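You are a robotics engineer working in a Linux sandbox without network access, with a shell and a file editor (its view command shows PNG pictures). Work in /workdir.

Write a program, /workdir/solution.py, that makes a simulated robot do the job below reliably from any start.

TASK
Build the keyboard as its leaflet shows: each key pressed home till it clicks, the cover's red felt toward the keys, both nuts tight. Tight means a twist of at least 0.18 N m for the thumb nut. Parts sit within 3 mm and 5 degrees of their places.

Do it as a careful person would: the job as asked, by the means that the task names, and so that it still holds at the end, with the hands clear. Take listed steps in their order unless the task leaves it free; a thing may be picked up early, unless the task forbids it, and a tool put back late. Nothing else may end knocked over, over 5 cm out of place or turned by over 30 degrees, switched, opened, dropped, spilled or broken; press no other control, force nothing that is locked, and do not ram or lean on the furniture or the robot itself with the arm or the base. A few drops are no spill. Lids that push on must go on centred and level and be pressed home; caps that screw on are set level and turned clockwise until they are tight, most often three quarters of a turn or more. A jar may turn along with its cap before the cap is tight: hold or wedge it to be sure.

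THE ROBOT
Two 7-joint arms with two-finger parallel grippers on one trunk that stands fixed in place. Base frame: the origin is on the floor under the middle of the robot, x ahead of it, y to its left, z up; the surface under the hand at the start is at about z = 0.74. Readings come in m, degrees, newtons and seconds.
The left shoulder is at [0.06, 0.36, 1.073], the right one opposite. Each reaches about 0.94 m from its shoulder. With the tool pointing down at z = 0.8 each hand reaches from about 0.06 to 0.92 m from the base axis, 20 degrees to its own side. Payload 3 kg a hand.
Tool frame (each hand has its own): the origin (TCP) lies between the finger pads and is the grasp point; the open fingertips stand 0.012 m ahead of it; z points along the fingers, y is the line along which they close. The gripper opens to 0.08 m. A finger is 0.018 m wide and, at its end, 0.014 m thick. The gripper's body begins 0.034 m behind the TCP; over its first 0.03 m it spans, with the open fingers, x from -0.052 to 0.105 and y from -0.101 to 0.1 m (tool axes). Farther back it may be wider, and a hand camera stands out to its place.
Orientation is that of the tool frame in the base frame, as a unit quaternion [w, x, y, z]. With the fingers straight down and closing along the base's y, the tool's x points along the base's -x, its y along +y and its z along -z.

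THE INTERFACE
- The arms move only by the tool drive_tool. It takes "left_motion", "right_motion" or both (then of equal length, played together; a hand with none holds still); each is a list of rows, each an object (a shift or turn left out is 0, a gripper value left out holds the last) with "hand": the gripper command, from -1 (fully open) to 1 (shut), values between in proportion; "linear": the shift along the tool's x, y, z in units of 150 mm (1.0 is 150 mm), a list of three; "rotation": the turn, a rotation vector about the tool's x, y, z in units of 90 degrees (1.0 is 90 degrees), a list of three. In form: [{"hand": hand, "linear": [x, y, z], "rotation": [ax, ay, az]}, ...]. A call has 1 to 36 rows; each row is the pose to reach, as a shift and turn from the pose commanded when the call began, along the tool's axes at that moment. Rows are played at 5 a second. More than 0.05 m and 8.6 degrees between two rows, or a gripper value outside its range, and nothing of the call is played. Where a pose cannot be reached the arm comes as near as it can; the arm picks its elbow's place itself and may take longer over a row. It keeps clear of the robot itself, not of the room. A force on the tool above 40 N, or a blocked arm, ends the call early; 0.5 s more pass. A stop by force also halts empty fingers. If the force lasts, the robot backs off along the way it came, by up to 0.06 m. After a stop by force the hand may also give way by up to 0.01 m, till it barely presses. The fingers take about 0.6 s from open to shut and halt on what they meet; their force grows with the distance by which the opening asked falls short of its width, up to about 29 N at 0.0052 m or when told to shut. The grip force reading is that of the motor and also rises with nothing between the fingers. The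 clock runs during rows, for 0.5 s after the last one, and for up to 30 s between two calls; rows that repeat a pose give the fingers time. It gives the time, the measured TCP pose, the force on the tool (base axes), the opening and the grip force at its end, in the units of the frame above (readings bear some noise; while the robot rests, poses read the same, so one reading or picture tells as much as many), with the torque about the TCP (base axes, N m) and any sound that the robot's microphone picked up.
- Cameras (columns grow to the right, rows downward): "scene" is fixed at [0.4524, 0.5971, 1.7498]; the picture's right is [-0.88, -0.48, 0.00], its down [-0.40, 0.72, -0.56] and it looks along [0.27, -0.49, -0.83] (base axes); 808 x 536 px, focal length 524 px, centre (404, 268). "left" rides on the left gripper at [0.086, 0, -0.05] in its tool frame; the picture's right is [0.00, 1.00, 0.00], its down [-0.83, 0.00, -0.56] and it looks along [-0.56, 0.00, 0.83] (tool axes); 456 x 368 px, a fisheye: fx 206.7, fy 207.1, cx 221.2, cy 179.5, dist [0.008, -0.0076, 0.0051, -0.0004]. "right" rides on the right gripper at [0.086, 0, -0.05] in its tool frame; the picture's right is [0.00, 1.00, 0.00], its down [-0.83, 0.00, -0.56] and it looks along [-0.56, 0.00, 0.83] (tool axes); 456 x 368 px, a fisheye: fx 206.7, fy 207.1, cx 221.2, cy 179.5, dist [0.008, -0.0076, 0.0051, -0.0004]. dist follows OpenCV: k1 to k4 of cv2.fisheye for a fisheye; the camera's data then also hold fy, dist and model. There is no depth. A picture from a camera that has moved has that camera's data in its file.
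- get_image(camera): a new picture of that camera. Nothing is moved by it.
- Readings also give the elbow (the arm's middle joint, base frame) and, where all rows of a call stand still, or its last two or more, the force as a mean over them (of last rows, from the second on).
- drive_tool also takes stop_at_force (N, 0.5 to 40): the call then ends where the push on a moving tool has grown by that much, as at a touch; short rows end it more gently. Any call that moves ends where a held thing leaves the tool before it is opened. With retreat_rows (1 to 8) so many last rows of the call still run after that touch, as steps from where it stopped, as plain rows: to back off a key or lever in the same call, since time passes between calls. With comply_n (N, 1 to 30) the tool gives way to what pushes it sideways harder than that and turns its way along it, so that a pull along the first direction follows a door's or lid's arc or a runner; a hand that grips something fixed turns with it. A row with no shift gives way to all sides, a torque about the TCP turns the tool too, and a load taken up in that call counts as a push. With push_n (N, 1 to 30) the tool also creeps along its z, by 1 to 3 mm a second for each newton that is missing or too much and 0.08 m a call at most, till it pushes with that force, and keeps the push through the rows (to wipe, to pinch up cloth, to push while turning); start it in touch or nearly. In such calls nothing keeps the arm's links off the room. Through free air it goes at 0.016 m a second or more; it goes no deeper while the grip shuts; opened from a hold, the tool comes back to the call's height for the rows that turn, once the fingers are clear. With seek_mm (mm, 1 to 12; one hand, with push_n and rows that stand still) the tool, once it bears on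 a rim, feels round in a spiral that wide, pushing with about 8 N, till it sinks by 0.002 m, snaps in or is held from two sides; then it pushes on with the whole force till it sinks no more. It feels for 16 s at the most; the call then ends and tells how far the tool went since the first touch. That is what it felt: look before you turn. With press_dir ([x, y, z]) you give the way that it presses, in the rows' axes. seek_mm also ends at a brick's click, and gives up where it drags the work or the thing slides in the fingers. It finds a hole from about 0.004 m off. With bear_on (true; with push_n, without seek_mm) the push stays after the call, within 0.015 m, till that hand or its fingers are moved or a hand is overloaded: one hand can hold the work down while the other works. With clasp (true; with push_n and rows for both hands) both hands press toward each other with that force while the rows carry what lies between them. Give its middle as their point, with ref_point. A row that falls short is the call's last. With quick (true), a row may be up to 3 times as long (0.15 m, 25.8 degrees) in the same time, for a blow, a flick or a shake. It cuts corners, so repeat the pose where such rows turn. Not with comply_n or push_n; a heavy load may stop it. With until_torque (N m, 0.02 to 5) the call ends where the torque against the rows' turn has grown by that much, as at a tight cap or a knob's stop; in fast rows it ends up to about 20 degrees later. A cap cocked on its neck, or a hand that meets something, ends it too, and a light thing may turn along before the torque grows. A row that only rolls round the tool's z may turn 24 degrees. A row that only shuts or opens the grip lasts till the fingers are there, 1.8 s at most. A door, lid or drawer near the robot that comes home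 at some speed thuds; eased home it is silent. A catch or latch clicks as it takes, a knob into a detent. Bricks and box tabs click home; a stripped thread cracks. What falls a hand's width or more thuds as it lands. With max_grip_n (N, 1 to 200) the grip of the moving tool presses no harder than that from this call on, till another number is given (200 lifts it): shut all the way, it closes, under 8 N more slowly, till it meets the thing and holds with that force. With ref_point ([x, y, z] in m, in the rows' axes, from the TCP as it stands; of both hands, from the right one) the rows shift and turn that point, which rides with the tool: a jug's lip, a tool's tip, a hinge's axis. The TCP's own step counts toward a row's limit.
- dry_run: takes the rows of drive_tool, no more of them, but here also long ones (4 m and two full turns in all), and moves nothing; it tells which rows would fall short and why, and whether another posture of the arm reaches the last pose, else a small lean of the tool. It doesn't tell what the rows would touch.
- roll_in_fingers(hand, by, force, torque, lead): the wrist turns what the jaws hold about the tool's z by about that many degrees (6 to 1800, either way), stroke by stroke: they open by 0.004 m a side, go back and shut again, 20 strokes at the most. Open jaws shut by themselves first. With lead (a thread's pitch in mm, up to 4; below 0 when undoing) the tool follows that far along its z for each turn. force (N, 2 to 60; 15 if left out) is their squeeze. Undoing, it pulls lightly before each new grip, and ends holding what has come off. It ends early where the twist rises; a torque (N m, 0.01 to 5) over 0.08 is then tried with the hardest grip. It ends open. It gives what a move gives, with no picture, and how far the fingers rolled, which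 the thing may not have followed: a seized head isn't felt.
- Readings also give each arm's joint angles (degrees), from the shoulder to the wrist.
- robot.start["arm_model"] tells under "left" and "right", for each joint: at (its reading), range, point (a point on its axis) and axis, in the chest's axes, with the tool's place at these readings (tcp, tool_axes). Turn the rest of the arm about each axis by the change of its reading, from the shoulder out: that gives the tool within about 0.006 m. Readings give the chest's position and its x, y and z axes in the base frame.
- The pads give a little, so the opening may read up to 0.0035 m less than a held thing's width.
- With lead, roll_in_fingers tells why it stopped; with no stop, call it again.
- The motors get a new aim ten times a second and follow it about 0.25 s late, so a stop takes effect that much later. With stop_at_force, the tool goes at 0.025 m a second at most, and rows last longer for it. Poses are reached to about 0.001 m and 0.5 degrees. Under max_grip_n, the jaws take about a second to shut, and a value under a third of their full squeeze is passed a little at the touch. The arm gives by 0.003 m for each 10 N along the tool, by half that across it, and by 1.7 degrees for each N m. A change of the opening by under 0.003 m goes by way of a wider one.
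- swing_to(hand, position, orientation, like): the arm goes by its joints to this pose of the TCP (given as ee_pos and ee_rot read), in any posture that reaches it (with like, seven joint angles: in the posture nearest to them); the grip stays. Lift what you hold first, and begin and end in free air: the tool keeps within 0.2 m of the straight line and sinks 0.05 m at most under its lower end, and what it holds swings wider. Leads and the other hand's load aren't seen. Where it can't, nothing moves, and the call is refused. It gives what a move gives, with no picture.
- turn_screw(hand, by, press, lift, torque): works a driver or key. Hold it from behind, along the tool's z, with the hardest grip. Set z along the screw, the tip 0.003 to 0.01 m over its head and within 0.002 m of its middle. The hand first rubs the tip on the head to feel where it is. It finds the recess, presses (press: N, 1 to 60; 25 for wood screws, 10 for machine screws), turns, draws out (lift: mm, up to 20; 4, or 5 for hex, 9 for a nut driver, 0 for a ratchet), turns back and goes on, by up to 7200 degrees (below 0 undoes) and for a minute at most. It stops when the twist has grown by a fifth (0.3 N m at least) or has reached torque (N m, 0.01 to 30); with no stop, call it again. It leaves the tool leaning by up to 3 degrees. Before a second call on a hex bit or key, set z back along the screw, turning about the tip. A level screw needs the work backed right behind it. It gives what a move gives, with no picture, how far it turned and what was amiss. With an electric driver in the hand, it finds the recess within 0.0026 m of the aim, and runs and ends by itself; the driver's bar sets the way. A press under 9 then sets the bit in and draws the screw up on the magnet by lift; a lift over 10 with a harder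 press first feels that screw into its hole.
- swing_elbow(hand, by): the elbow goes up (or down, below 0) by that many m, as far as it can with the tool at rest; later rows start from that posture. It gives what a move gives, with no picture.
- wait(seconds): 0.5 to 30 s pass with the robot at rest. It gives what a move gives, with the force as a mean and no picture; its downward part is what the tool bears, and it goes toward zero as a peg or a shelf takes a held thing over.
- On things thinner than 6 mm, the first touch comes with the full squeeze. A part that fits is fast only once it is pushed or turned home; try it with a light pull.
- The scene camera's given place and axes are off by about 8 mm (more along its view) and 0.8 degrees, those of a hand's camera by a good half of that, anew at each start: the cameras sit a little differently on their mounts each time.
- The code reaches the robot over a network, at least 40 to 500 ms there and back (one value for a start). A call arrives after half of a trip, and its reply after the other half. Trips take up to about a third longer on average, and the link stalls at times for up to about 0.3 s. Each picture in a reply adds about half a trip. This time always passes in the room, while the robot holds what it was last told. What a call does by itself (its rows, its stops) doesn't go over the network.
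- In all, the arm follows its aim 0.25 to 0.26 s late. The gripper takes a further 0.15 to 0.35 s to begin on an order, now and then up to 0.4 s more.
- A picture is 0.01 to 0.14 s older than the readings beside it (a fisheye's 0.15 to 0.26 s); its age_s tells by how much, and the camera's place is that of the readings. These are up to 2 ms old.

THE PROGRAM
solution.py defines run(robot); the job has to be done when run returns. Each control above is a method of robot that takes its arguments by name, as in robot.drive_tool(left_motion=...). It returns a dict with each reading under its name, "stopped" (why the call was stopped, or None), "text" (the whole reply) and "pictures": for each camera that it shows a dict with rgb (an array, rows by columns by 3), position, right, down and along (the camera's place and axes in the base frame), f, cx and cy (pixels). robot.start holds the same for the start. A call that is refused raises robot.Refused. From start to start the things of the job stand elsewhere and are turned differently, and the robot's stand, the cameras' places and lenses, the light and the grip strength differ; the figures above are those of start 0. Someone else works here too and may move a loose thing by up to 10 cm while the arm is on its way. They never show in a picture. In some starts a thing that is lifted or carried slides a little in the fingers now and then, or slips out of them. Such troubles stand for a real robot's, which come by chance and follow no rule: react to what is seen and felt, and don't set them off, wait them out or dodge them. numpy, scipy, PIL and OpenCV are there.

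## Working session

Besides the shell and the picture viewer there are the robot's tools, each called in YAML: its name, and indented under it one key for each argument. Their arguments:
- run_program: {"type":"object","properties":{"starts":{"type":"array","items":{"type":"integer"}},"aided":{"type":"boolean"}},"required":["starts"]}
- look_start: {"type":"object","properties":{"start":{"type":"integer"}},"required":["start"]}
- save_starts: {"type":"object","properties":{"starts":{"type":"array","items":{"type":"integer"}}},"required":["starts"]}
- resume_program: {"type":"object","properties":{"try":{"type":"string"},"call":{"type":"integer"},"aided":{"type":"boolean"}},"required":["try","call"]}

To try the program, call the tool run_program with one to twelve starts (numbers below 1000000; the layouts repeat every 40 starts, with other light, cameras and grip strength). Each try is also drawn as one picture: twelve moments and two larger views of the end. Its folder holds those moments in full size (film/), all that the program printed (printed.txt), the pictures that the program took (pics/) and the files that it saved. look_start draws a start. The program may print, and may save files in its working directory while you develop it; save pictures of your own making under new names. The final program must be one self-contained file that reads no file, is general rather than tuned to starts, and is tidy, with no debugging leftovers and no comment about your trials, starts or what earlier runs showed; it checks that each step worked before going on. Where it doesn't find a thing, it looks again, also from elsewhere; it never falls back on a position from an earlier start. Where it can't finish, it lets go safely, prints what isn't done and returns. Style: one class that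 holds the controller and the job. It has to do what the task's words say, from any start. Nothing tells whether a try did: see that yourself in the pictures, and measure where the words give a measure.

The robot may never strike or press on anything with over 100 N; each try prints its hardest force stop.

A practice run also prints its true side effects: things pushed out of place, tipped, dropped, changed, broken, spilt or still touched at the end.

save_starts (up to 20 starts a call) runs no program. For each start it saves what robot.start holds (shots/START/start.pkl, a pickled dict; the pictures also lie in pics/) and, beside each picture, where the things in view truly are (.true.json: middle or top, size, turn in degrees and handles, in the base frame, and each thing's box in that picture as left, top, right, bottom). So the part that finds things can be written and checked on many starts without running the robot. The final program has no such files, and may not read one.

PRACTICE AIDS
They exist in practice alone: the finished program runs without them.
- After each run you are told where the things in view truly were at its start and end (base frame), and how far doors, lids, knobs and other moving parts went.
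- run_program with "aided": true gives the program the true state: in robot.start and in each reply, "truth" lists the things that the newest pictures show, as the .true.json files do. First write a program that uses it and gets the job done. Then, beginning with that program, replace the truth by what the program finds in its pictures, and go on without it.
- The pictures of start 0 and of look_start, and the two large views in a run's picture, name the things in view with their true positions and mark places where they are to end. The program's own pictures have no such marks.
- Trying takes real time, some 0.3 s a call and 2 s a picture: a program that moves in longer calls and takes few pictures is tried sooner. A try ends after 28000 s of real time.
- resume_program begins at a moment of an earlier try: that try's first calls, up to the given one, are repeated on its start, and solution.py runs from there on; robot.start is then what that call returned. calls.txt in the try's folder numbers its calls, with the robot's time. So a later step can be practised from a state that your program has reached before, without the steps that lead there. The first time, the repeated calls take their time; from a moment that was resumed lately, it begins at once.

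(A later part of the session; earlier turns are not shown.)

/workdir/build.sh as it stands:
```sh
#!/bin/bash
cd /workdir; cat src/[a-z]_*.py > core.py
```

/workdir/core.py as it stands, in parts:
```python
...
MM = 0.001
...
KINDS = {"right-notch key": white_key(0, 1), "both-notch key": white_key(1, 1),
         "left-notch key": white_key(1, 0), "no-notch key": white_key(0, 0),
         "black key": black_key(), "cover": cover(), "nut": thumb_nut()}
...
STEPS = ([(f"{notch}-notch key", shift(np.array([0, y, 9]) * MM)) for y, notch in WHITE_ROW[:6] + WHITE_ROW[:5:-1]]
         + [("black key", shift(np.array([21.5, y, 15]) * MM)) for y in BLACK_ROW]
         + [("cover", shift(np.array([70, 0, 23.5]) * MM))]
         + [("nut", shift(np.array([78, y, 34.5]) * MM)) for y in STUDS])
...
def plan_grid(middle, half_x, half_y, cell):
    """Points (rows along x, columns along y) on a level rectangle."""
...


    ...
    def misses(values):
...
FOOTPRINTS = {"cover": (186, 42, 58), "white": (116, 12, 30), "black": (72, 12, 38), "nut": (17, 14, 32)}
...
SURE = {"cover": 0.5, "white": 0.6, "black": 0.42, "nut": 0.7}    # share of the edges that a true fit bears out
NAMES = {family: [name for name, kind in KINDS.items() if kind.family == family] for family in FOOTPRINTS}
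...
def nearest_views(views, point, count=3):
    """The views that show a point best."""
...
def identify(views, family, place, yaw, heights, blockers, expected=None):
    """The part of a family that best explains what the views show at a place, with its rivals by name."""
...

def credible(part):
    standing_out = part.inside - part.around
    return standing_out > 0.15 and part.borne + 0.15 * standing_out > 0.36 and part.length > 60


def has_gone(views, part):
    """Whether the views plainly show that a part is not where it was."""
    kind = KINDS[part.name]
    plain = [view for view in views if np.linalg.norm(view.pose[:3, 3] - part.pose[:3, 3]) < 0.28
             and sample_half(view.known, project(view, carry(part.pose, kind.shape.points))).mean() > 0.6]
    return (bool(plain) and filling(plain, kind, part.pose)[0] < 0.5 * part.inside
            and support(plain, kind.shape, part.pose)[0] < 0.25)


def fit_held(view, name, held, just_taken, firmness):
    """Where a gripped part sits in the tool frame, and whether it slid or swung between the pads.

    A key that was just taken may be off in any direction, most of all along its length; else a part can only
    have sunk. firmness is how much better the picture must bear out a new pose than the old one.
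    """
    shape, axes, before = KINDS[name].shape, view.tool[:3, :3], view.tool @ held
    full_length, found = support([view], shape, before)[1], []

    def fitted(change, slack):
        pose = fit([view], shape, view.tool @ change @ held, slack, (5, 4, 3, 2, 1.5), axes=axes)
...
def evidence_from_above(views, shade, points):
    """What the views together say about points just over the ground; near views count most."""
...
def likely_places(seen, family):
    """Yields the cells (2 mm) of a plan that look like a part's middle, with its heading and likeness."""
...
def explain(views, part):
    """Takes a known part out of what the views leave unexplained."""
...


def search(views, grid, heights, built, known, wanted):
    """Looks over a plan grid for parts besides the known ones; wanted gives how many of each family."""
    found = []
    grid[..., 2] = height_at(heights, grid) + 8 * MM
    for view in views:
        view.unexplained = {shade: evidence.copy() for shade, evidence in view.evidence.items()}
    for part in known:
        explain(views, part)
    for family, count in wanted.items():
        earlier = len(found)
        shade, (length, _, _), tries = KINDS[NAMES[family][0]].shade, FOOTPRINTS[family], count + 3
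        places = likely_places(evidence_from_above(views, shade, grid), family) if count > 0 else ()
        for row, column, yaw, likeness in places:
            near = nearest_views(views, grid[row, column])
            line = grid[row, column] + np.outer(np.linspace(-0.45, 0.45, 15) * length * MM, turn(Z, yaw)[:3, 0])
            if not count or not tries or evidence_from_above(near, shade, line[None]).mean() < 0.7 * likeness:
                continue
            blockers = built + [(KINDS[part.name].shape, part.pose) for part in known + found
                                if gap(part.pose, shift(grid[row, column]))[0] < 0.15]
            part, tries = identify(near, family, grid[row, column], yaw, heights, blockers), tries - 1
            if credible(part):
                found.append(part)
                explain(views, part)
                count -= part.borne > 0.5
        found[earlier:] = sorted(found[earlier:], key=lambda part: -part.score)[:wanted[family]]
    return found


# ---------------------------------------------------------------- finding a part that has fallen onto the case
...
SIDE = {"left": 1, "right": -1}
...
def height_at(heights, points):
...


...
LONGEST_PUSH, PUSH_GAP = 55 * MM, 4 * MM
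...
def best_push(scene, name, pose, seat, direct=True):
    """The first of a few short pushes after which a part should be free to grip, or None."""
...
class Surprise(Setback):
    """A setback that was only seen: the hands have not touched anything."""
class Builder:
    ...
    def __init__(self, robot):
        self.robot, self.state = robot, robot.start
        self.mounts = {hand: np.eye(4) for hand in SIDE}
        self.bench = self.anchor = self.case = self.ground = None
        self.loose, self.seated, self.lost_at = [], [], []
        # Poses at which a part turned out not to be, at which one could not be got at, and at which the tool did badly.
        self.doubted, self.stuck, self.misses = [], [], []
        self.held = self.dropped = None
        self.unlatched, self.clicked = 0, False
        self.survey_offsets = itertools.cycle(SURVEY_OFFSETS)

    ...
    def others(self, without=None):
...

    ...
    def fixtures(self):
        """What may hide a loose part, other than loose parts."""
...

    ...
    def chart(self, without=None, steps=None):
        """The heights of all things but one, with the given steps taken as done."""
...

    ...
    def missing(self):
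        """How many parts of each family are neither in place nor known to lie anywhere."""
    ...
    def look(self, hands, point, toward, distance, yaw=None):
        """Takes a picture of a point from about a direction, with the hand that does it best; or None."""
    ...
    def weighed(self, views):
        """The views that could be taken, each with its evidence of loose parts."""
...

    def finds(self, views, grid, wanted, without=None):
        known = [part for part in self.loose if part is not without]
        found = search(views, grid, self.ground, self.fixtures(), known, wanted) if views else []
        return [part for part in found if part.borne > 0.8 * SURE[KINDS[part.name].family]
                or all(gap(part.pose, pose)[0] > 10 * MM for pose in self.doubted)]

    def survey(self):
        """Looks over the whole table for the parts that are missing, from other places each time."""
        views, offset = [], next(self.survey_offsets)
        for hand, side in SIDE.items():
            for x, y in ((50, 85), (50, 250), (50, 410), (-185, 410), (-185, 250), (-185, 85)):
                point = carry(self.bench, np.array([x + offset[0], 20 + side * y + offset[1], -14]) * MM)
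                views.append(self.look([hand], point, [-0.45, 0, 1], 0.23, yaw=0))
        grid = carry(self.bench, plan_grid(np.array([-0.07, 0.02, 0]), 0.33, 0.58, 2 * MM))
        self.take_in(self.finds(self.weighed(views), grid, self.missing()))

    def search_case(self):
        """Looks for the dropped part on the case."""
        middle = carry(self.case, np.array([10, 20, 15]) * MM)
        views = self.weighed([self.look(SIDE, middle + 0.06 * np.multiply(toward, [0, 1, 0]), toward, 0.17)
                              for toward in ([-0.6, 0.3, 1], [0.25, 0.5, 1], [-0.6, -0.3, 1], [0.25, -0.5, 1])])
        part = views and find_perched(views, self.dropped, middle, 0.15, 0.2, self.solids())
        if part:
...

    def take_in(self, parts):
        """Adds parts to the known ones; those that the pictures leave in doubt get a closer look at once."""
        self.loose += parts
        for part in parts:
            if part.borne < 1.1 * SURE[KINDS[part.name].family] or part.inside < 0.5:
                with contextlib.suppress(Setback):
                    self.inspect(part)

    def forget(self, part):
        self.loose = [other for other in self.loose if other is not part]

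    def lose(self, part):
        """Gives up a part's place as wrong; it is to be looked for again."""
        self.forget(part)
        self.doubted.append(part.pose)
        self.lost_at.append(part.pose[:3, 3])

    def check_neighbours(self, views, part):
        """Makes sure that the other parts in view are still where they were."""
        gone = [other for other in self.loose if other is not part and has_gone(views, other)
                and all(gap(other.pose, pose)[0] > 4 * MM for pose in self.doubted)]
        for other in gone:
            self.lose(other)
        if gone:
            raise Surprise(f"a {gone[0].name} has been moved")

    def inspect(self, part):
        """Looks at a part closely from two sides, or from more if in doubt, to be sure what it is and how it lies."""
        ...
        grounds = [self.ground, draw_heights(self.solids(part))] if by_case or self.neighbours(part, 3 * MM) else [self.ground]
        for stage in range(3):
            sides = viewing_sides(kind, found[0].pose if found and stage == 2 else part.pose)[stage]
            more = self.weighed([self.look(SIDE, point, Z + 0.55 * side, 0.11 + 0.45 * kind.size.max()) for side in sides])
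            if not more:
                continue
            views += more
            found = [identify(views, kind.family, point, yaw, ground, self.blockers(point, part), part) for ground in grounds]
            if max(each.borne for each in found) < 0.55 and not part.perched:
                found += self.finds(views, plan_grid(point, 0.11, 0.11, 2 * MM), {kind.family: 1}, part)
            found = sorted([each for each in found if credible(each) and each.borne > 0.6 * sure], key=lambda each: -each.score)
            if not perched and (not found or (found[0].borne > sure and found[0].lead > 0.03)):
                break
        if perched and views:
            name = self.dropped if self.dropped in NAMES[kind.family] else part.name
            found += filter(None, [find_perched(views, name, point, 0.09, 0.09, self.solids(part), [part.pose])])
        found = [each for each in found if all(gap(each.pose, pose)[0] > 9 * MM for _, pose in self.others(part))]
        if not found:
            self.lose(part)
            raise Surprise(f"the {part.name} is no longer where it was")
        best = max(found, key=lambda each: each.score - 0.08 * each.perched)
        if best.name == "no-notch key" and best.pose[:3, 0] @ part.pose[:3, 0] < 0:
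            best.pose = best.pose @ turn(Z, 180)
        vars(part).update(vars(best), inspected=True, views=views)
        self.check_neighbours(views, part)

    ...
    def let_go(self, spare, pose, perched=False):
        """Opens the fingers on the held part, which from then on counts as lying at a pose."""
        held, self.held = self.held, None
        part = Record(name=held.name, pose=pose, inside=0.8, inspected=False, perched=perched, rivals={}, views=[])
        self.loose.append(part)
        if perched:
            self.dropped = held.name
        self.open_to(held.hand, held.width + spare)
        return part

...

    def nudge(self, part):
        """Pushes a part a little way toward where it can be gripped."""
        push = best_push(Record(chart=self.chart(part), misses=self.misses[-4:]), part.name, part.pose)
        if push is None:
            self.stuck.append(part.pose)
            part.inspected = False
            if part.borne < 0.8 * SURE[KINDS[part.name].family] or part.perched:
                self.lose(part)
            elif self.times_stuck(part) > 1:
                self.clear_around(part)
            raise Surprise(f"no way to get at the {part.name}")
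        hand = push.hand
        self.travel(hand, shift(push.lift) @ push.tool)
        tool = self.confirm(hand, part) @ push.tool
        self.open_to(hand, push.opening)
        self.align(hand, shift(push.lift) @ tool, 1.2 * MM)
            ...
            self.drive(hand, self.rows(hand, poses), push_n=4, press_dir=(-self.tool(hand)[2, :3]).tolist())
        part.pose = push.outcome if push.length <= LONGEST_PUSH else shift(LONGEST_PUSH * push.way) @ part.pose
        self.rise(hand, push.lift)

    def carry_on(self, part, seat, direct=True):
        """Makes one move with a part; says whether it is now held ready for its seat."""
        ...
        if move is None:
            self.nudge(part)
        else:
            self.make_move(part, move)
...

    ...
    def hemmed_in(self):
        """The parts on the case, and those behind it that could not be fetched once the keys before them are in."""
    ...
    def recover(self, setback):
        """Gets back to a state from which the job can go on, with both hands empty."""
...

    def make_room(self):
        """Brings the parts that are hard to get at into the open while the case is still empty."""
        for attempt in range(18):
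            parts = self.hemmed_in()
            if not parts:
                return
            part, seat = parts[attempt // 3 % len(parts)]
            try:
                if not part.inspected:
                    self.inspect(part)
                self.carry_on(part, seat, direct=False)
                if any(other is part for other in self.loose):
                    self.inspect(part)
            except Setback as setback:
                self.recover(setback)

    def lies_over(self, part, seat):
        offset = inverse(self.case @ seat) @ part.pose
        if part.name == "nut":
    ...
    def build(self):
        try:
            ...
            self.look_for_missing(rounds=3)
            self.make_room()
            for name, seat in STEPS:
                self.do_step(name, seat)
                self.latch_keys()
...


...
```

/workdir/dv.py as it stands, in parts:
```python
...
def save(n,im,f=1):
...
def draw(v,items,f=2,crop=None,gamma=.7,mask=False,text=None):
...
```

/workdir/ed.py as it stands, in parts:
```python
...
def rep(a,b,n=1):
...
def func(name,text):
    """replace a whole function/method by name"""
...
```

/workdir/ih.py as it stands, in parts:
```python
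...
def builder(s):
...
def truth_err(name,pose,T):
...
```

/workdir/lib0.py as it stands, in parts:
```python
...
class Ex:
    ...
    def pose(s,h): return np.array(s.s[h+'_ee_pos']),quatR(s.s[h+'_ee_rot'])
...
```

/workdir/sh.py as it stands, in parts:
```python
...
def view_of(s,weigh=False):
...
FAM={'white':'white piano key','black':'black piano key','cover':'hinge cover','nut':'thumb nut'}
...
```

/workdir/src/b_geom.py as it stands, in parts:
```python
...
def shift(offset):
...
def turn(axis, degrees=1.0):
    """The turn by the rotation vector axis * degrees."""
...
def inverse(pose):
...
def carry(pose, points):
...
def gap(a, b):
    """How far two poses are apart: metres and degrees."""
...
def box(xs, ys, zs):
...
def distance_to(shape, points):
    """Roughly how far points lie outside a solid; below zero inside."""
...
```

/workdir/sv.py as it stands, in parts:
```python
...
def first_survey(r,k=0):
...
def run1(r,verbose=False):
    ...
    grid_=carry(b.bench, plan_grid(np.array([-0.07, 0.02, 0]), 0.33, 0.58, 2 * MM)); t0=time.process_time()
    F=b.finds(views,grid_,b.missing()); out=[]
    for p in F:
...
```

```bash
cd /workdir; export OMP_NUM_THREADS=1 OPENBLAS_NUM_THREADS=1; mkdir -p snap1; cp core.py rz.py dv.py snap1/; cd snap1; (nohup python rz.py 'range(0,60)' > ../o1.txt 2>&1 &) ; (nohup python rz.py 'range(60,120)' > ../o2.txt 2>&1 &) ; cd ..; cat ih.py ih3.py ih4.py ih6.py n1.py st1.py; cat src/f_perch.py
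```

```text
"""replay of inspect calls"""
from sh import *
import re
def cases(r):
    S=shots(r); L=open(f'runs/{r}/log.txt').read().split('\n'); out=[]
    for i,l in enumerate(L):
        m=re.search(r'#(\d+) +inspect <(.*?) \[(.*?)\]',l)
        if not m: continue
        n0=int(m[1]); j=i+1
        while j<len(L) and not re.search(r'inspect = |SETBACK in inspect|CRASH',L[j]): j+=1
        if j==len(L): continue
        n1=int(re.search(r'#(\d+)',L[j])[1]); V=[s for s in S if n0<s['n']<=n1]
        if V: out.append(dict(r=r,n=n0,name=m[2],pos=np.array(m[3].split(),float),V=V,res=L[j]))
    return out
def builder(s):
    b=Builder(Record(start={},Refused=Exception)); b.case=b.anchor=s['case']; b.bench=s['bench']; b.ground=draw_heights([(BOARD,b.bench)])
    b.seated=list(STEPS[:s['seated']]); b.loose=[Record(**vars(q),rivals={},views=[]) for q in s['loose']]; b.dropped=s['dropped']; return b
def truth_err(name,pose,T):
    c=[t for t in T if t['name']==FAM[KINDS[name].family]]
    if not c: return 99,99,99
    t=min(c,key=lambda t:np.linalg.norm(t['centre']-pose[:3,3])); tl=angle(pose[:3,2],Z)
    return np.linalg.norm(t['centre']-pose[:3,3])*1000,abs(tl-t['tilt']),t
def replay(c):
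    b=builder(c['V'][0]); part=min(b.loose,key=lambda q:np.linalg.norm(q.pose[:3,3]*1000-c['pos'][:3])); V=[view_of(s) for s in c['V']]; it=iter(V)
    b.look=lambda *a,**k:next(it,None); b.check_neighbours=lambda *a:None; T=sum([s['truth'] or [] for s in c['V']],[]); prior=part.pose
    t0=time.process_time()
    try: b.inspect(part); e=truth_err(part.name,part.pose,T); return dict(r=c['r'],n=c['n'],name=part.name,pose=part.pose,e=e[0],dt=e[1],b=part.borne,sc=part.score,ld=getattr(part,'lead',0),ins=part.inside,ar=part.around,per=part.perched,cpu=time.process_time()-t0,nv=len(V))
    except Setback: return dict(r=c['r'],n=c['n'],name=part.name,pose=None,e=truth_err(part.name,prior,T)[0],cpu=time.process_time()-t0,nv=len(V))
def show(x): return f"{x['r'][1:3]}_{x['r'][9:]}#{x['n']} {x['name'][:5]} v{x['nv']} "+(f"LOST near {x['e']:.0f}" if x['pose'] is None else f"e {x['e']:.1f}/{x['dt']:.0f} b {x['b']:.2f} in {x['ins']:.2f}/{x['ar']:.2f} ld {x['ld']:.2f} {'P' if x['per'] else ''}")
if __name__=='__main__':
    tag,k=sys.argv[1],int(sys.argv[2]); fams=sys.argv[3].split(','); out=[]
    for run in sorted(glob.glob('runs/01[79]_*')+glob.glob('runs/02*'))[k::2]:
        for c in cases(run[5:]):
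            if KINDS[c['name']].family in fams: out.append(replay(c))
        pickle.dump(out,open(f'ih_{tag}_{k}.pkl','wb'))
import re,glob,sys,numpy as np
for run in sys.argv[1:]:
  for d in sorted(glob.glob(f'runs/{run}*')):
    L=open(d+'/log.txt').read().split('\n'); o=[]; n=0
    for l in L:
        m=re.search(r'#(\d+) +inspect <(.*?) \[(.*?)\]',l)
        if m: n0=m[1]; n+=1; prior=l
        m=re.search(r'inspect = None <(.*?) \[.*?(PERCHED )?sc (\S+) b (\S+) in (\S+) ar (\S+) ld (\S+).*\| d \[(.*?)\] yaw (\S+) tilt (\d+)/(\S+?)>',l)
        if m:
            e=np.linalg.norm(np.array(m[8].split(),float)); dt=abs(float(m[10])-float(m[11]))
            if e>3.2 or (dt>6 and m[1]!='nut'): o.append(f"#{n0} {m[1][:5]} e{e:.0f}/{dt:.0f} b{m[4]} i{m[5]}/{m[6]} ld{m[7]}{' P' if m[2] else ''}")
        if 'SETBACK in inspect' in l and 'no longer' in l:
            q=re.search(r'\| d \[(.*?)\]',prior); o.append(f"#{n0} {l.split('the ')[1][:5]} LOST {np.linalg.norm(np.array(q[1].split(),float)) if q else -1:.0f}")
    print(d[5:],n,'; '.join(o))
from ih import *
ims=[]
for a in sys.argv[1:]:
    r,n=a.split('#'); r=r.replace('_','_start'); c=[c for c in cases(r) if c['n']==int(n)][0]; x=replay(c); print(show(x))
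    pose=x['pose'] if x['pose'] is not None else shift(c['pos'][:3]*MM)@turn(c['pos'][3:])
    t=truth_err(x['name'],pose,sum([s['truth'] for s in c['V']],[]))[2]; print('  ',pv(pose),'truth',t['centre'],t['yaw'],t['tilt'],t.get('size'))
    row=[draw(view_of(s),[(KINDS[x['name']].shape,pose)],f=2,crop=(np.array(t['centre']),95),gamma=.55,text=a) for s in c['V'][:4]]
    ims+=row+[row[0]*0]*(4-len(row))
save('a',grid(ims,4))
from ih import *
C={}
for a in sys.argv[1:]:
    r,ns=a.split('#'); r=r.replace('_','_start'); C=cases(r)
    for n in ns.split(','):
        x=replay([c for c in C if c['n']==int(n)][0]); print(show(x),'cpu %.0f'%x['cpu'],flush=True)
from ih import *
import core
S=shots('021_start28'); c=np.array([.542,-.325,.752]); ims=[]
for ns in ((92,96),(289,293),(2175,2179)):
    V=[s for s in S if s['n'] in ns]; b=builder(V[0]); views=b.weighed([view_of(s) for s in V]); part=min(b.loose,key=lambda q:np.linalg.norm(q.pose[:3,3]-c))
    G=leaning_nuts(views,part.pose[:3,3],b.ground,b.fixtures()); G.sort(key=lambda g:-g.score)
    p=identify(views,'nut',part.pose[:3,3],0,b.ground,b.fixtures(),part)
    f=lambda g:f"{np.round(g.pose[:3,3]*1000,1)} ax {np.round(g.pose[:3,2],2)} sc {g.score:.2f} b {g.borne:.2f} in {g.inside:.2f}/{g.around:.2f} L {g.length:.0f}"
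    print(ns,f(p)); [print('    ',f(g)) for g in G[:3]]
    ims+=[draw(v,[(KINDS['nut'].shape,p.pose)],f=4,crop=(c,35),gamma=.8) for v in views]
save('a',grid(ims,6))
import re,glob,numpy as np
rows=[]
for f in sorted(glob.glob('runs/0[12][19]_*/log.txt')):
    if not f.startswith(('runs/019','runs/021')): continue
    for l in open(f):
        m=re.search(r'#(\d+) +(found|inspect = None) <(black key|cover|nut|\S+-notch key) \[(.*?)\] (PERCHED )?sc (\S+) b (\S+) in (\S+) ar (\S+) ld (\S+).*\| d \[(.*?)\]',l)
        if m:
            d=np.linalg.norm([float(x) for x in m[11].split()]); fam='white' if 'notch' in m[3] else m[3]
            rows.append((fam,m[2][0],float(m[6]),float(m[7]),float(m[8]),float(m[9]),d,f[5:17].split('/')[0],m[1],m[4]))
for fam in ('black key','cover','nut','white'):
    T=np.array([r[2:6] for r in rows if r[0]==fam and r[6]<20]); F=[r for r in rows if r[0]==fam and r[6]>=20]
    print(fam,len(T),len(F))
    for name,v in (('sc',T[:,0]),('b',T[:,1]),('in',T[:,2]),('in-ar',T[:,2]-T[:,3])): print('  true',name,np.round(np.percentile(v,[0,1,3,10,50]),2))
    print('  false:',' '.join(f"{r[1]}({r[3]:.2f},{r[4]:.2f},{r[5]:.2f})" for r in F))
    if fam=='black key': print('  weak true:',' '.join(f"{r[1]}({r[3]:.2f},{r[4]:.2f},{r[5]:.2f}){r[7][2]}_{r[7][9:]}#{r[8]}" for r in rows if r[0]==fam and r[6]<20 and (r[4]<0.56 or r[4]-r[5]<0.33 or r[3]<0.38)))
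# ---------------------------------------------------------------- finding a part that has fallen onto the case

PERCHED_SLACK = (6, 6, 6, 6, 6, 6)


def mark_known_edges(view, shape):
    """Adds to a view the mask of the pixels that lie off the edges of a solid given in the base frame."""
    edges = visible_edges(view, shape, np.eye(4))
    ends = project(view, edges.points[:, None] + np.array([[-1.5], [1.5]]) * MM * edges.along[:, None])
    view.unforeseen = np.ones(view.rgb.shape[:2], np.float32)
    cv2.polylines(view.unforeseen, list(np.round(ends * 16).astype(np.int32)), False, 0, 2, shift=4)


def unforeseen_edges(views, grid):
    """The edges that the views show on a plan grid besides the known ones, as numbers with twice their angle."""
    field = 0
    for view in views:
        pixels = project(view, grid)
        along_x, along_y = np.gradient(np.log(sample(view.rgb, pixels) + 25), axis=(0, 1))
        slopes = along_x + 1j * along_y
        usable = sample(view.unforeseen, pixels) * sample(view.free, pixels / 2)
        field = field + usable * np.sum(slopes ** 2, axis=2) / (np.sum(abs(slopes) ** 2, axis=2) + 0.006)
    return [cv2.GaussianBlur(part.astype(np.float32), (0, 0), 1.5)[::2, ::2] for part in (field.real, field.imag)]


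def outline_pattern(shape, pose):
    """A pattern like unforeseen_edges (2 mm cells) for a solid's upper edges as seen from above."""
    points, along = carry(pose, shape.points), shape.along @ pose[:3, :3].T
    upper = ((shape.faces @ pose[2, :3]).max(axis=1) > 0.7) & (abs(along[:, 2]) < 0.5)
    cells = np.round(points[upper, :2] / (2 * MM)).astype(int)
    pattern = np.zeros(2 * abs(cells).max(axis=0) + 1, complex)
    np.add.at(pattern, tuple((cells + abs(cells).max(axis=0)).T),
              shape.length[upper] / shape.length[upper].sum() * (along[upper, 1] - 1j * along[upper, 0]) ** 2)
    return pattern.real.astype(np.float32), pattern.imag.astype(np.float32)


def perched_starts(views, kind, middle, half_x, half_y):
    """Level poses of a part at which the views have the most edges that nothing else explains."""
    grids = [plan_grid(middle * [1, 1, 0] + (CASE_Z + level * MM) * Z, half_x, half_y, MM) for level in range(8, 57, 6)]
    fields, found = [unforeseen_edges(views, grid) for grid in grids], []
    for rest, yaw in itertools.product(LYING[kind.family], range(0, 360, 6)):
        if yaw % 180 == 0 or kind.family != "nut" or abs(rest[2, 2]) < 0.5:
            pose = turn(Z, yaw) @ rest
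            pattern, top = outline_pattern(kind.shape, pose), carry(pose, kind.shape.corners)[:, 2].max()
            for grid, field in zip(grids, fields):
                likeness = sum(cv2.filter2D(seen, -1, wanted, borderType=cv2.BORDER_CONSTANT) for seen, wanted in zip(field, pattern))
                row, column = np.unravel_index(likeness.argmax(), likeness.shape)
                found.append((likeness.max(), shift(grid[2 * row, 2 * column] - top * Z) @ pose))
    starts = []
    for _, pose in sorted(found, key=lambda each: -each[0]):
        if len(starts) < 24 and all(np.greater(gap(pose, other), (8 * MM, 14)).any() for other in starts):
            starts.append(pose)
    return starts


def find_perched(views, name, middle, half_x, half_y, built, guesses=()):
    """The part on or against the case, the first of the known solids, that best explains the views; or None."""
    built = [(shape, pose) for shape, pose in built if np.linalg.norm(pose[:3, 3] - middle) < half_y + 0.17]
    kind, blockers = KINDS[name], [(assembled(built), np.eye(4))]
    heights, found = draw_heights(built), []
    for view in views:
        mark_known_edges(view, blockers[0][0])

    def refine(pose, reaches, blocking):
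        pose = fit(views, kind.shape, pose, PERCHED_SLACK, reaches, blocking)
        points = carry(pose, kind.shape.points)
        sunk = np.quantile(height_at(heights, points) - points[:, 2], 0.95)
        aside = distance_to(CASE_BULK, carry(inverse(built[0][1]), points) * [1, 1, 0]).min()
        borne = support(views, kind.shape, pose, blocking, unforeseen=True)[0]
        return borne - ramp(sunk, 2 * MM, 20 * MM) - ramp(aside, 15 * MM, 40 * MM), pose

    for start in [*guesses, *perched_starts(views, kind, middle, half_x, half_y)]:
        across = np.cross(Z, long_axis(kind, start))
        found += [refine(spun(start, turn(across, tilt)), (8, 6, 4, 3, 2), ()) for tilt in (0, 9, -9)]
    leaders = sorted(found, key=lambda each: -each[0])[:4]
    found = [refine(pose @ turn(axis, degrees), (5, 4, 3, 2, 1.5), blockers) for _, pose in leaders
             for axis, degrees in ((X, 0), (X, 90), (X, -90), (X, 180), (Y, 180), (Z, 180), (X, 20), (X, -20))]
    worth, pose = max(found, key=lambda each: each[0] + 0.3 * hole_darkness(views, kind, each[1]) + 0.02 * each[1][2, 2])
    part = judged(views, name, pose, blockers)
    return Record(**vars(part), rivals={name: part}, inspected=False, perched=True) if worth > 0.25 else None
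```

```bash
cd /workdir; python st1.py | cut -c1-1500; cat o1.txt o2.txt | grep -c . ; grep FAIL o1.txt o2.txt; sed -n 1,159p src/b_geom.py | grep -n "^def \|^class \|^[A-Z]"
```

```text
black key 551 52
  true sc [0.43 0.44 0.46 0.54 0.72]
  true b [0.3  0.3  0.31 0.39 0.51]
  true in [0.36 0.54 0.56 0.59 0.84]
  true in-ar [0.18 0.19 0.2  0.42 0.68]
  false: f(0.41,0.35,0.05) f(0.30,0.23,0.07) f(0.31,0.20,0.04) i(0.31,0.20,0.04) f(0.37,0.36,0.04) f(0.35,0.39,0.06) f(0.37,0.76,0.21) f(0.41,0.70,0.40) f(0.49,0.34,0.04) f(0.38,0.39,0.01) f(0.41,0.94,0.36) f(0.42,0.93,0.38) f(0.65,0.28,0.07) f(0.30,0.49,0.21) f(0.53,0.35,0.17) f(0.37,0.32,0.05) f(0.38,0.59,0.19) f(0.31,0.42,0.12) i(0.31,0.42,0.12) f(0.41,0.44,0.02) f(0.51,0.54,0.04) f(0.46,0.18,0.02) f(0.44,0.70,0.42) f(0.53,0.86,0.49) f(0.35,0.64,0.28) i(0.35,0.64,0.28) f(0.44,0.34,0.05) f(0.32,0.47,0.05) f(0.37,0.19,0.02) i(0.40,0.32,0.14) f(0.71,0.62,0.04) f(0.72,0.56,0.04) f(0.41,0.18,0.02) f(0.36,0.20,0.02) i(0.36,0.20,0.02) f(0.52,0.34,0.06) f(0.33,0.27,0.08) f(0.58,0.25,0.07) f(0.32,0.47,0.10) i(0.32,0.47,0.10) f(0.64,0.21,0.02) f(0.47,0.33,0.05) f(0.60,0.64,0.07) f(0.62,0.25,0.03) f(0.55,0.78,0.17) f(0.45,0.34,0.07) i(0.45,0.34,0.07) f(0.40,0.26,0.06) f(0.46,0.30,0.01) f(0.51,0.32,0.16) f(0.60,0.19,0.04) f(0.61,0.28,0.11)
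  weak true: f(0.57,0.54,0.11)9_10#163 i(0.57,0.54,0.11)9_10#163 f(0.35,0.61,0.11)9_10#188 i(0.44,0.49,0.17)9_10#188 f(0.40,0.60,0.42)9_10#220 i(0.40,0.60,0.42)9_10#220 f(0.36,0.75,0.45)9_10#250 i(0.40,0.64,0.41)9_10#250 f(0.31,0.75,0.28)9_10#278 i(0.39,0.64,0.41)9_10#278 f(0.42,0.61,0.41)9_10#305 i(0.41,0.64,0.41)9_10#305 f(0.41,0.61,0.42)9_10#333 i(0.40,0.65,0.41)9_10#333 f(0.40,0.61,0.42)9_10#360 i(0.40,0.64,0.41)9_10#360 i(0.40,0.64,0.40)9_10#388 f(0.40,0.61,0.41)9_10#417 i(0.40,0.64,0.41)9_10#417 f(0.41,0.61,0.40)9_10#445 i(0.41,0.61,0.40)9_10#445 f(0.37,0.61,0.42)9_10#472 i(0.38,0.64,0.41)9_10#472 f(0.38,0.59,0.40)9_10#1129 i(0.38,0.59,0.40)9_10#1129 f(0.40,0.60,0.41)9_10#1154 i(0.39,0.63,0.40)9_10#1154 f(0.39,0.59,0.40)9_10#1179 i(0.39,0.62,0.39)9_10#1179 f(0.42,0.60,0.40)9_10#1203 i(0.42,0.60,0.40)9_10#1203 f(0.41,0.59,0.40)9_10#1228 i(0.40,0.63,0.40)9_10#1228 f(0.41,0.60,0.40)9_10#1253 i(0.41,0.60,0.40)9_10#1253 f(0.41,0.59,0.39)9_10#1278 i(0.41,0.59,0.39)9_10#1278 f(0.30,0.89,0.42)9_10#1307 i(0.30,0.89,0.42)9_10#1307 f(0.35,0.76,0.33)9_10#1372 f(0.37,0.72,0.32)9_10#1380 i(0.37,0.71,0.34)9_10#1380 f(0.30,0.88,0.30)9_10#1398 f(0.31,0.87,0.36)9_10#1412 f(0.31,0.90,0.30)9_10#1420 f(0.31,0.84,0.34)9_10#1430 i(0.31,0.84,0.34)9_10#1430 f(0.33,0.91,0.48)9_10#1449 f(0.35,0.94,0.40)9_10#1461 f(0.35,0.91,0.65)9_10#1469 f(0.31,0.91,0.45)9_10#1477 i(0.31,0.91,0.45)9_10#1477 f(0.31,0.93,0.05)9_18#80 f(0.36,0.88,0.01)9_2#205 f(0.36,0.95,0.02)9_2#219 f(0.35,0.91,0.01)9_2#1067 f(0.3
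cover 42 7
  true sc [0.52 0.57 0.66 0.74 0.96]
  true b [0.37 0.37 0.38 0.43 0.64]
  true in [0.41 0.46 0.52 0.57 0.72]
  true in-ar [0.25 0.33 0.45 0.48 0.62]
  false: f(0.45,0.20,0.03) f(0.49,0.67,0.15) f(0.30,0.40,0.04) f(0.32,0.38,0.02) f(0.31,0.24,0.01) f(0.47,0.67,0.13) f(0.33,0.45,0.03)
nut 95 50
  true sc [0.47 0.59 0.62 0.71 1.07]
  true b [0.27 0.34 0.46 0.51 0.8 ]
  true in [0.   0.55 0.74 0.84 0.96]
  true in-ar [0.   0.47 0.58 0.66 0.76]
  false: f(0.41,0.46,0.21) f(0.35,0.63,0.27) f(0.35,0.91,0.21) f(0.44,0.61,0.26) f(0.31,0.61,0.25) f(0.49,0.64,0.24) f(0.38,0.62,0.30) f(0.48,0.58,0.11) f(0.38,0.93,0.34) f(0.38,1.00,0.34) f(0.42,0.90,0.31) f(0.44,0.98,0.83) f(0.41,0.87,0.31) f(0.50,0.57,0.12) f(0.34,0.61,0.27) f(0.47,0.67,0.35) f(0.35,0.64,0.26) f(0.50,0.66,0.26) f(0.36,0.69,0.27) f(0.32,0.64,0.21) f(0.45,0.64,0.19) f(0.46,0.60,0.19) f(0.40,0.65,0.20) f(0.45,0.54,0.19) f(0.54,0.54,0.24) f(0.46,0.59,0.14) f(0.46,0.61,0.19) f(0.43,0.93,0.36) f(0.39,0.43,0.19) f(0.53,0.65,0.21) f(0.41,0.57,0.12) f(0.38,0.61,0.28) f(0.50,0.59,0.16) f(0.48,0.61,0.23) f(0.45,0.56,0.21) f(0.40,0.58,0.11) f(0.55,0.58,0.25) f(0.50,0.64,0.25) f(0.50,0.57,0.11) f(0.52,0.58,0.23) f(0.43,0.61,0.23) f(0.49,0.60,0.27) f(0.41,0.59,0.24) f(0.43,0.64,0.20) f(0.48,0.60,0.16) f(0.44,0.59,0.12) f(0.49,0.66,0.24) f(0.49,0.60,0.17) f(0.50,0.54,0.18) f(0.34,0.43,0.22)
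white 444 3
  true sc [0.65 0.73 0.8  0.9  1.05]
  true b [0.41 0.49 0.57 0.67 0.8 ]
  true in [0.54 0.65 0.68 0.74 0.86]
  true in-ar [0.54 0.64 0.66 0.72 0.86]
  false: f(0.57,0.83,0.08) f(0.47,0.45,0.05) f(0.41,0.38,0.06)
27
o1.txt:2 FAIL b C0.76,-0.02 [153  74   1] h-144 t0  1s
o1.txt:3 FAIL n C0.76,-0.07 [169  65  -8] h34 t0  1s
o1.txt:7 FAIL n C0.76,0.03 [157  47  -8] h108 t0  0s
o1.txt:14 FAIL b C0.66,0.08 [178  -2   1] h-129 t0  1s
3:def unit(v):
7:def shift(offset):
13:def turn(axis, degrees=1.0):
20:def turn_of(pose):
25:def turn_onto(a, b):
31:def angle(a, b):
35:def heading(v):
39:def wrap(degrees):
43:def inverse(pose):
50:def carry(pose, points):
54:def spun(pose, rotation):
61:def gap(a, b):
66:def box(xs, ys, zs):
70:def drum(x, y, radius, zs, sides=24):
76:def solid(*pieces, prints=(), spacing=3 * MM):
115:def assembled(members):
130:def distance_to(shape, points):
136:def contains(shape, points):
140:def hides(shape, eye, points, margin=-0.05 * MM):
153:def top_of(shape, points):
```

```bash
cd /workdir; export OMP_NUM_THREADS=1 OPENBLAS_NUM_THREADS=1; sed -n 128,140p src/b_geom.py; cat > e3.py <<'EOF'
from ed import *
func('credible','''
def credible(part):
    standing_out = part.inside - part.around
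    filled = part.inside > 0.45 if part.name == "black key" else part.inside > 0.4 or part.borne > 0.55
    return filled and standing_out > 0.15 and part.borne + 0.15 * standing_out > 0.36 and part.length > 60


def unsure(part):
    return part.borne < 0.8 * SURE[KINDS[part.name].family]


def merit(part):
    """Which of two finds to believe."""
    return part.score + 0.5 * part.inside


def clash(part, other):
    """Whether two finds cannot both be true, as one would lie inside the other."""
    def share_inside(a, b):
        core = 0.7 * KINDS[a.name].shape.points + 0.3 * KINDS[a.name].middle
        return np.mean(distance_to(KINDS[b.name].shape, carry(inverse(b.pose) @ a.pose, core)) < 0)
    return (part is not other and gap(part.pose, other.pose)[0] < 0.15
            and max(share_inside(part, other), share_inside(other, part)) > 0.1)
''')
func('search','''
def search(views, grid, heights, built, known, wanted):
    """Looks over a plan grid for parts besides the known ones; wanted gives how many of each family."""
    found = []
    grid[..., 2] = height_at(heights, grid) + 8 * MM
    for view in views:
        view.unexplained = {shade: evidence.copy() for shade, evidence in view.evidence.items()}
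    for part in known:
        explain(views, part)
    for family, count in wanted.items():
        shade, (length, width, _), tries = KINDS[NAMES[family][0]].shade, FOOTPRINTS[family], count + 5
        band = box(np.linspace(-0.45, 0.45, 15) * length, (-width / 3, 0, width / 3), [0])
        for row, column, yaw, likeness in likely_places(evidence_from_above(views, shade, grid), family) if count > 0 else ():
            place = grid[row, column]
            near = nearest_views(views, place)
            if not count or not tries or evidence_from_above(near, shade, place + carry(turn(Z, yaw), band)[None]).mean() < 0.7 * likeness:
                continue
            blockers = built + [(KINDS[part.name].shape, part.pose) for part in known + found
                                if gap(part.pose, shift(place))[0] < 0.15 and not unsure(part)]
            part, tries = identify(near, family, place, yaw, heights, blockers), tries - 1
            rivals = [other for other in known + found if clash(part, other)]
            if credible(part) and all(merit(part) > merit(other) for other in rivals):
                found = [other for other in found if not clash(part, other)] + [part]
                count -= part.borne > 0.5 and all(other.name not in NAMES[family] for other in rivals)
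                if not unsure(part):
                    explain(views, part)
    return found
''')
func('finds','''
    def finds(self, views, grid, wanted, without=None):
        known = [part for part in self.loose if part is not without]
        found = search(views, grid, self.ground, self.fixtures(), known, wanted) if views else []
        return [part for part in found if not unsure(part) or all(gap(part.pose, pose)[0] > 10 * MM for pose in self.doubted)]
''')
func('survey','''
    def survey(self):
        """Looks over the whole table for the parts that are missing or in doubt, from other places each time."""
        views, offset, wanted = [], next(self.survey_offsets), self.missing()
        for part in filter(unsure, self.loose):
            wanted[KINDS[part.name].family] += 1
        for hand, side in SIDE.items():
            for x, y in ((50, 85), (50, 250), (50, 410), (-185, 410), (-185, 250), (-185, 85)):
                point = carry(self.bench, np.array([x + offset[0], 20 + side * y + offset[1], -14]) * MM)
                views.append(self.look([hand], point, [-0.45, 0, 1], 0.23, yaw=0))
        grid = carry(self.bench, plan_grid(np.array([-0.07, 0.02, 0]), 0.33, 0.58, 2 * MM))
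        found = self.finds(self.weighed(views), grid, wanted)
        if not found:
            self.doubted = []
        self.take_in(found)
''')
func('take_in','''
    def take_in(self, parts):
        """Adds finds to the known parts, of which the likeliest stay; those in doubt get a closer look at once."""
        self.loose = [other for other in self.loose if not any(clash(part, other) for part in parts)] + parts
        for part in sorted(self.loose, key=merit):
            if self.missing()[KINDS[part.name].family] < 0 and not part.perched:
                self.forget(part)
        for part in parts:
            if self.knows(part) and (part.borne < 1.1 * SURE[KINDS[part.name].family] or part.inside < 0.5):
                with contextlib.suppress(Setback):
                    self.inspect(part)

    def knows(self, part):
        return any(other is part for other in self.loose)
''')
func('check_neighbours','''
    def check_neighbours(self, views, part):
        """Makes sure that the other parts in view are still where they were."""
        gone = [other for other in self.loose if clash(part, other) or (
            other is not part and has_gone(views, other) and all(gap(other.pose, pose)[0] > 4 * MM for pose in self.doubted))]
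        for other in gone:
            self.lose(other)
        if gone:
            raise Surprise(f"a {gone[0].name} is not where it was")
''')
rep('''            if max(each.borne for each in found) < 0.55 and not part.perched:
                found += self.finds(views, plan_grid(point, 0.11, 0.11, 2 * MM), {kind.family: 1}, part)
            found = sorted([each for each in found if credible(each) and each.borne > 0.6 * sure], key=lambda each: -each.score)
            if not perched and (not found or (found[0].borne > sure and found[0].lead > 0.03)):
                break
''','''            something_there = found[0].inside - found[0].around > 0.3
            if max(each.borne for each in found) < 0.55 and not part.perched:
                found += self.finds(views, plan_grid(point, 0.11, 0.11, 2 * MM), {kind.family: 1}, part)
            found = sorted([each for each in found if credible(each) and each.borne > 0.6 * sure], key=lambda each: -each.score)
            if not perched and (found[0].borne > sure and found[0].lead > 0.03 if found else not something_there):
                break
''')
rep('''        found = [each for each in found if all(gap(each.pose, pose)[0] > 9 * MM for _, pose in self.others(part))]
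''','''        found = [each for each in found
                 if all(merit(each) > merit(other) for other in self.loose if other is not part and clash(each, other))]
''')
rep('''Record(name=held.name, pose=pose, inside=0.8, inspected=False, perched=perched, rivals={}, views=[])''',
    '''Record(name=held.name, pose=pose, score=0.7, borne=0.7, inside=0.8, inspected=False, perched=perched, rivals={}, views=[])''')
rep('''        self.doubted, self.stuck, self.misses = [], [], []
''','''        self.doubted, self.stuck, self.misses = [], [], []
        self.pushes, self.clearing_moves = [], 0
''')
rep('''    def nudge(self, part):
        """Pushes a part a little way toward where it can be gripped."""
        push = best_push(Record(chart=self.chart(part), misses=self.misses[-4:]), part.name, part.pose)
        if push is None:
            self.stuck.append(part.pose)
            part.inspected = False
            if part.borne < 0.8 * SURE[KINDS[part.name].family] or part.perched:
''','''    def nudge(self, part, seat, direct):
        """Pushes a part a little way toward where it can be gripped; not back to where it was, nor as was of no use."""
        futile = [push.tool for push in self.pushes if np.less(gap(push.start, part.pose), (6 * MM, 5)).all()]
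        scene = Record(chart=self.chart(part), thorough=False, misses=self.misses[-4:] + futile,
                       pushed_from=[push.start for push in self.pushes[-6:]])
        push = best_push(scene, part.name, part.pose, seat, direct)
        if push is None:
            self.stuck.append(part.pose)
            self.pushes, part.inspected = [], False
            if unsure(part) or part.perched:
''')
rep('''        part.pose = push.outcome if push.length <= LONGEST_PUSH else shift(LONGEST_PUSH * push.way) @ part.pose
''','''        part.pose = push.outcome if push.length <= LONGEST_PUSH else shift(LONGEST_PUSH * push.way) @ part.pose
        self.pushes.append(push)
''')
rep("            self.nudge(part)\n","            self.nudge(part, seat, direct)\n")
func('make_room','''
    def make_room(self):
        """Brings the parts that are hard to get at into the open before the case gets any fuller."""
        for attempt in range(min(24, 60 - self.clearing_moves)):
            parts = self.hemmed_in()
            if not parts:
                return
            part, seat = parts[attempt // 3 % len(parts)]
            self.clearing_moves += 1
            try:
                if not part.inspected:
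                    self.inspect(part)
                self.carry_on(part, seat, direct=False)
                if self.knows(part):
                    self.inspect(part)
            except Setback as setback:
                self.recover(setback)
''')
rep('''            self.make_room()
            for name, seat in STEPS:
''','''            if any(map(unsure, self.loose)):
                self.survey()
            for name, seat in STEPS:
                self.make_room()
''')
EOF
python e3.py; ./build.sh; cat o1.txt o2.txt | grep -c .;  grep FAIL o1.txt o2.txt
```

```text
def distance_to(shape, points):
    """Roughly how far points lie outside a solid; below zero inside."""
    heights = points @ shape.planes[:, :3].T + shape.planes[:, 3]
    return np.maximum.reduceat(heights, shape.starts, axis=1).min(axis=1)


def contains(shape, points):
    return distance_to(shape, points) < 0


def hides(shape, eye, points, margin=-0.05 * MM):
55
o1.txt:2 FAIL b C0.76,-0.02 [153  74   1] h-144 t0  1s
o1.txt:3 FAIL n C0.76,-0.07 [169  65  -8] h34 t0  1s
o1.txt:7 FAIL n C0.76,0.03 [157  47  -8] h108 t0  0s
o1.txt:14 FAIL b C0.66,0.08 [178  -2   1] h-129 t0  1s
o1.txt:20 FAIL w C0.76,-0.02 [167 -68  -5] h147 t0  0s
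o2.txt:71 FAIL n C0.76,-0.02 [170  37  -8] h74 t0  1s
o2.txt:72 FAIL w C0.76,0.08 [154   5  -5] h-102 t0  1s
```

```bash
cd /workdir; export OMP_NUM_THREADS=1 OPENBLAS_NUM_THREADS=1; sed -i 's/    F=b.finds(views,grid_,b.missing()); out=\[\]/    b.inspect=lambda p:None; b.take_in(b.finds(views,grid_,b.missing())); F=b.loose; out=[]/' sv.py; sed -i 's/np.mean(distance_to(KINDS\[b.name\].shape, carry(inverse(b.pose) @ a.pose, core)) < 0)/contains(KINDS[b.name].shape, carry(inverse(b.pose) @ a.pose, core)).mean()/' src/f_find.py; ./build.sh; sleep 420; cat o1.txt o2.txt | grep -c .;  grep FAIL o1.txt o2.txt
```

```text
120
o1.txt:2 FAIL b C0.76,-0.02 [153  74   1] h-144 t0  1s
o1.txt:3 FAIL n C0.76,-0.07 [169  65  -8] h34 t0  1s
o1.txt:7 FAIL n C0.76,0.03 [157  47  -8] h108 t0  0s
o1.txt:14 FAIL b C0.66,0.08 [178  -2   1] h-129 t0  1s
o1.txt:20 FAIL w C0.76,-0.02 [167 -68  -5] h147 t0  0s
o1.txt:32 FAIL w C0.76,-0.07 [160 103  -5] h-113 t0  0s
o1.txt:34 FAIL b C0.66,-0.07 [165 -37  -8] h-76 t90  1s
o1.txt:41 FAIL b C0.71,0.08 [177  82  -8] h126 t90  1s
o1.txt:44 FAIL w C0.71,-0.07 [181 122  -5] h58 t0  0s
o1.txt:45 FAIL b C0.76,0.03 [176  39   1] h-176 t0  1s
o2.txt:71 FAIL n C0.76,-0.02 [170  37  -8] h74 t0  1s
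o2.txt:72 FAIL w C0.76,0.08 [154   5  -5] h-102 t0  1s
o2.txt:86 FAIL b C0.76,0.03 [162 -61   1] h133 t0  0s
o2.txt:99 FAIL n C0.76,0.03 [ 180 -132   -8] h-136 t23  1s
```

```bash
cd /workdir; export OMP_NUM_THREADS=1 OPENBLAS_NUM_THREADS=1; (nohup python sv.py 0 > o1.txt 2>&1 &) ; timeout 570 python sv.py 1 > o2.txt 2>&1; cat o1.txt o2.txt
```

```text
17_0 n12 cpu51 MISS hinge [ -23. -414.  -15.] t7
17_11 n12 cpu53 
17_2 n24 cpu91 
17_4 n12 cpu72 
17_8 n12 cpu63 MISS hinge [  -2. -415.  -13.] t5
19_0 n12 cpu51 MISS hinge [ -24. -414.  -15.] t7
19_18 n12 cpu78 
17_1 n12 cpu49 
17_18 n24 cpu88 
17_28 n12 cpu86 
17_6 n12 cpu51 
17_9 n24 cpu71 
19_10 n12 cpu82 FALSE black [895.  54.] b0.36 i0.87/0.20; MISS black [168.  38.   1.] t0
```

```bash
cd /workdir; sleep 500; cat o1.txt | tail -n +8; pgrep -f sv.py
```

```text
19_35 n12 cpu96 
19_8 n12 cpu65 
21_10 n12 cpu83 
21_13 n12 cpu83 FALSE black [ 859. -394.] b0.34 i0.75/0.16; MISS black [ 175. -376.   -1.] t17
21_15 n24 cpu117 
21_17 n12 cpu57 
10460
```

```bash
cd /workdir; export OMP_NUM_THREADS=1 OPENBLAS_NUM_THREADS=1; cat sh.py | head -40; cat > sv2.py <<'EOF'
from sv import *
import core
r=sys.argv[1].replace('_','_start'); fam=sys.argv[2]
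V=first_survey(r)[0]; b=builder(V[0]); views=b.weighed([view_of(s) for s in V]); T=sum([s['truth'] for s in V],[])
_id=core.identify
def idf(near,family,place,yaw,*a):
    p=_id(near,family,place,yaw,*a); e=truth_err(p.name,p.pose,T)
    print(f"{np.round(place*1000)} yaw {yaw} -> {np.round(p.pose[:3,3]*1000)} b{p.borne:.2f} i{p.inside:.2f}/{p.around:.2f} L{p.length:.0f} cred {credible(p)} e {e[0]:.0f} nv {len(near)}"); return p
core.identify=idf
g=carry(b.bench, plan_grid(np.array([-0.07, 0.02, 0]), 0.33, 0.58, 2 * MM))
F=b.finds(views,g,{fam:b.missing()[fam]})
t=[t for t in T if t['name']==FAM[fam]][0]; print(t['centre'],t['yaw'],t['tilt'])
c=np.array(t['centre']); near=nearest_views(views,c)
ims=[draw(v,[(KINDS[p.name].shape,p.pose) for p in F],f=2,crop=(c,130),gamma=.6) for v in near]
E=evidence_from_above(views,KINDS[NAMES[fam][0]].shade,g)
cv2.imwrite('v/e.png',np.clip(E*255,0,255).astype(np.uint8)[::-1,::-1]); save('a',grid(ims,3))
EOF
python sv2.py 017_0 cover
```

```text
import pickle,glob,cv2,numpy as np
from dv import *
def shots(run):
    d=(glob.glob(f'runs/{run}') or sorted(glob.glob(f'runs/{run}*')))[-1]; f=open(d+'/shots.pkl','rb'); out=[]
    while True:
        try: s=pickle.load(f)
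        except EOFError: break
        out.append(s)
    return out
def view_of(s,weigh=False):
    p=dict(s['pic']); p['rgb']=cv2.imdecode(p['rgb'],1)
    v=make_view(p,s['mounts'][s['hand']],s['tool'],s['width']); v.raw=p['rgb']
    if weigh: weigh_evidence(v,s['bench'],[(CASE_BULK,s['case'])]+[(KINDS[n].shape,s['case']@t) for n,t in STEPS[:s['seated']]])
    return v
FAM={'white':'white piano key','black':'black piano key','cover':'hinge cover','nut':'thumb nut'}
def held_truth(s):
    h=s['held']; c=(s['tool']@h.gripped)[:3,3]
    return min([t for t in s['truth'] if t['name']==FAM[KINDS[h.name].family]],key=lambda t:np.linalg.norm(t['centre']-c))
def holds(run):
    out=[]
    for s in shots(run):
        if s['held'] and 'sight_load' in s['stack']+['sight_load']:
            if 'pick' in s['stack']: out.append([])
            out[-1].append(s)
    return out
[ 831. -408.  760.] yaw 144 -> [ 831. -415.  757.] b0.22 i0.44/0.02 L1133 cred False e 159 nv 3
[ 580. -137.  760.] yaw 90 -> [ 575. -137.  757.] b0.27 i0.41/0.08 L1459 cred False e 366 nv 3
[576. -35. 760.] yaw 96 -> [567. -32. 757.] b0.44 i0.20/0.04 L1443 cred False e 469 nv 3
[ 606. -165.  760.] yaw 54 -> [ 604. -163.  757.] b0.17 i0.30/0.02 L965 cred False e 333 nv 3
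[ 755. -327.  760.] yaw 120 -> [ 756. -330.  757.] b0.16 i0.33/0.11 L1459 cred False e 169 nv 3
[ 567. -237.  760.] yaw 72 -> [ 566. -236.  757.] b0.15 i0.20/0.01 L1415 cred False e 277 nv 3
[0.688, -0.485, 0.751] -163.0 7
```

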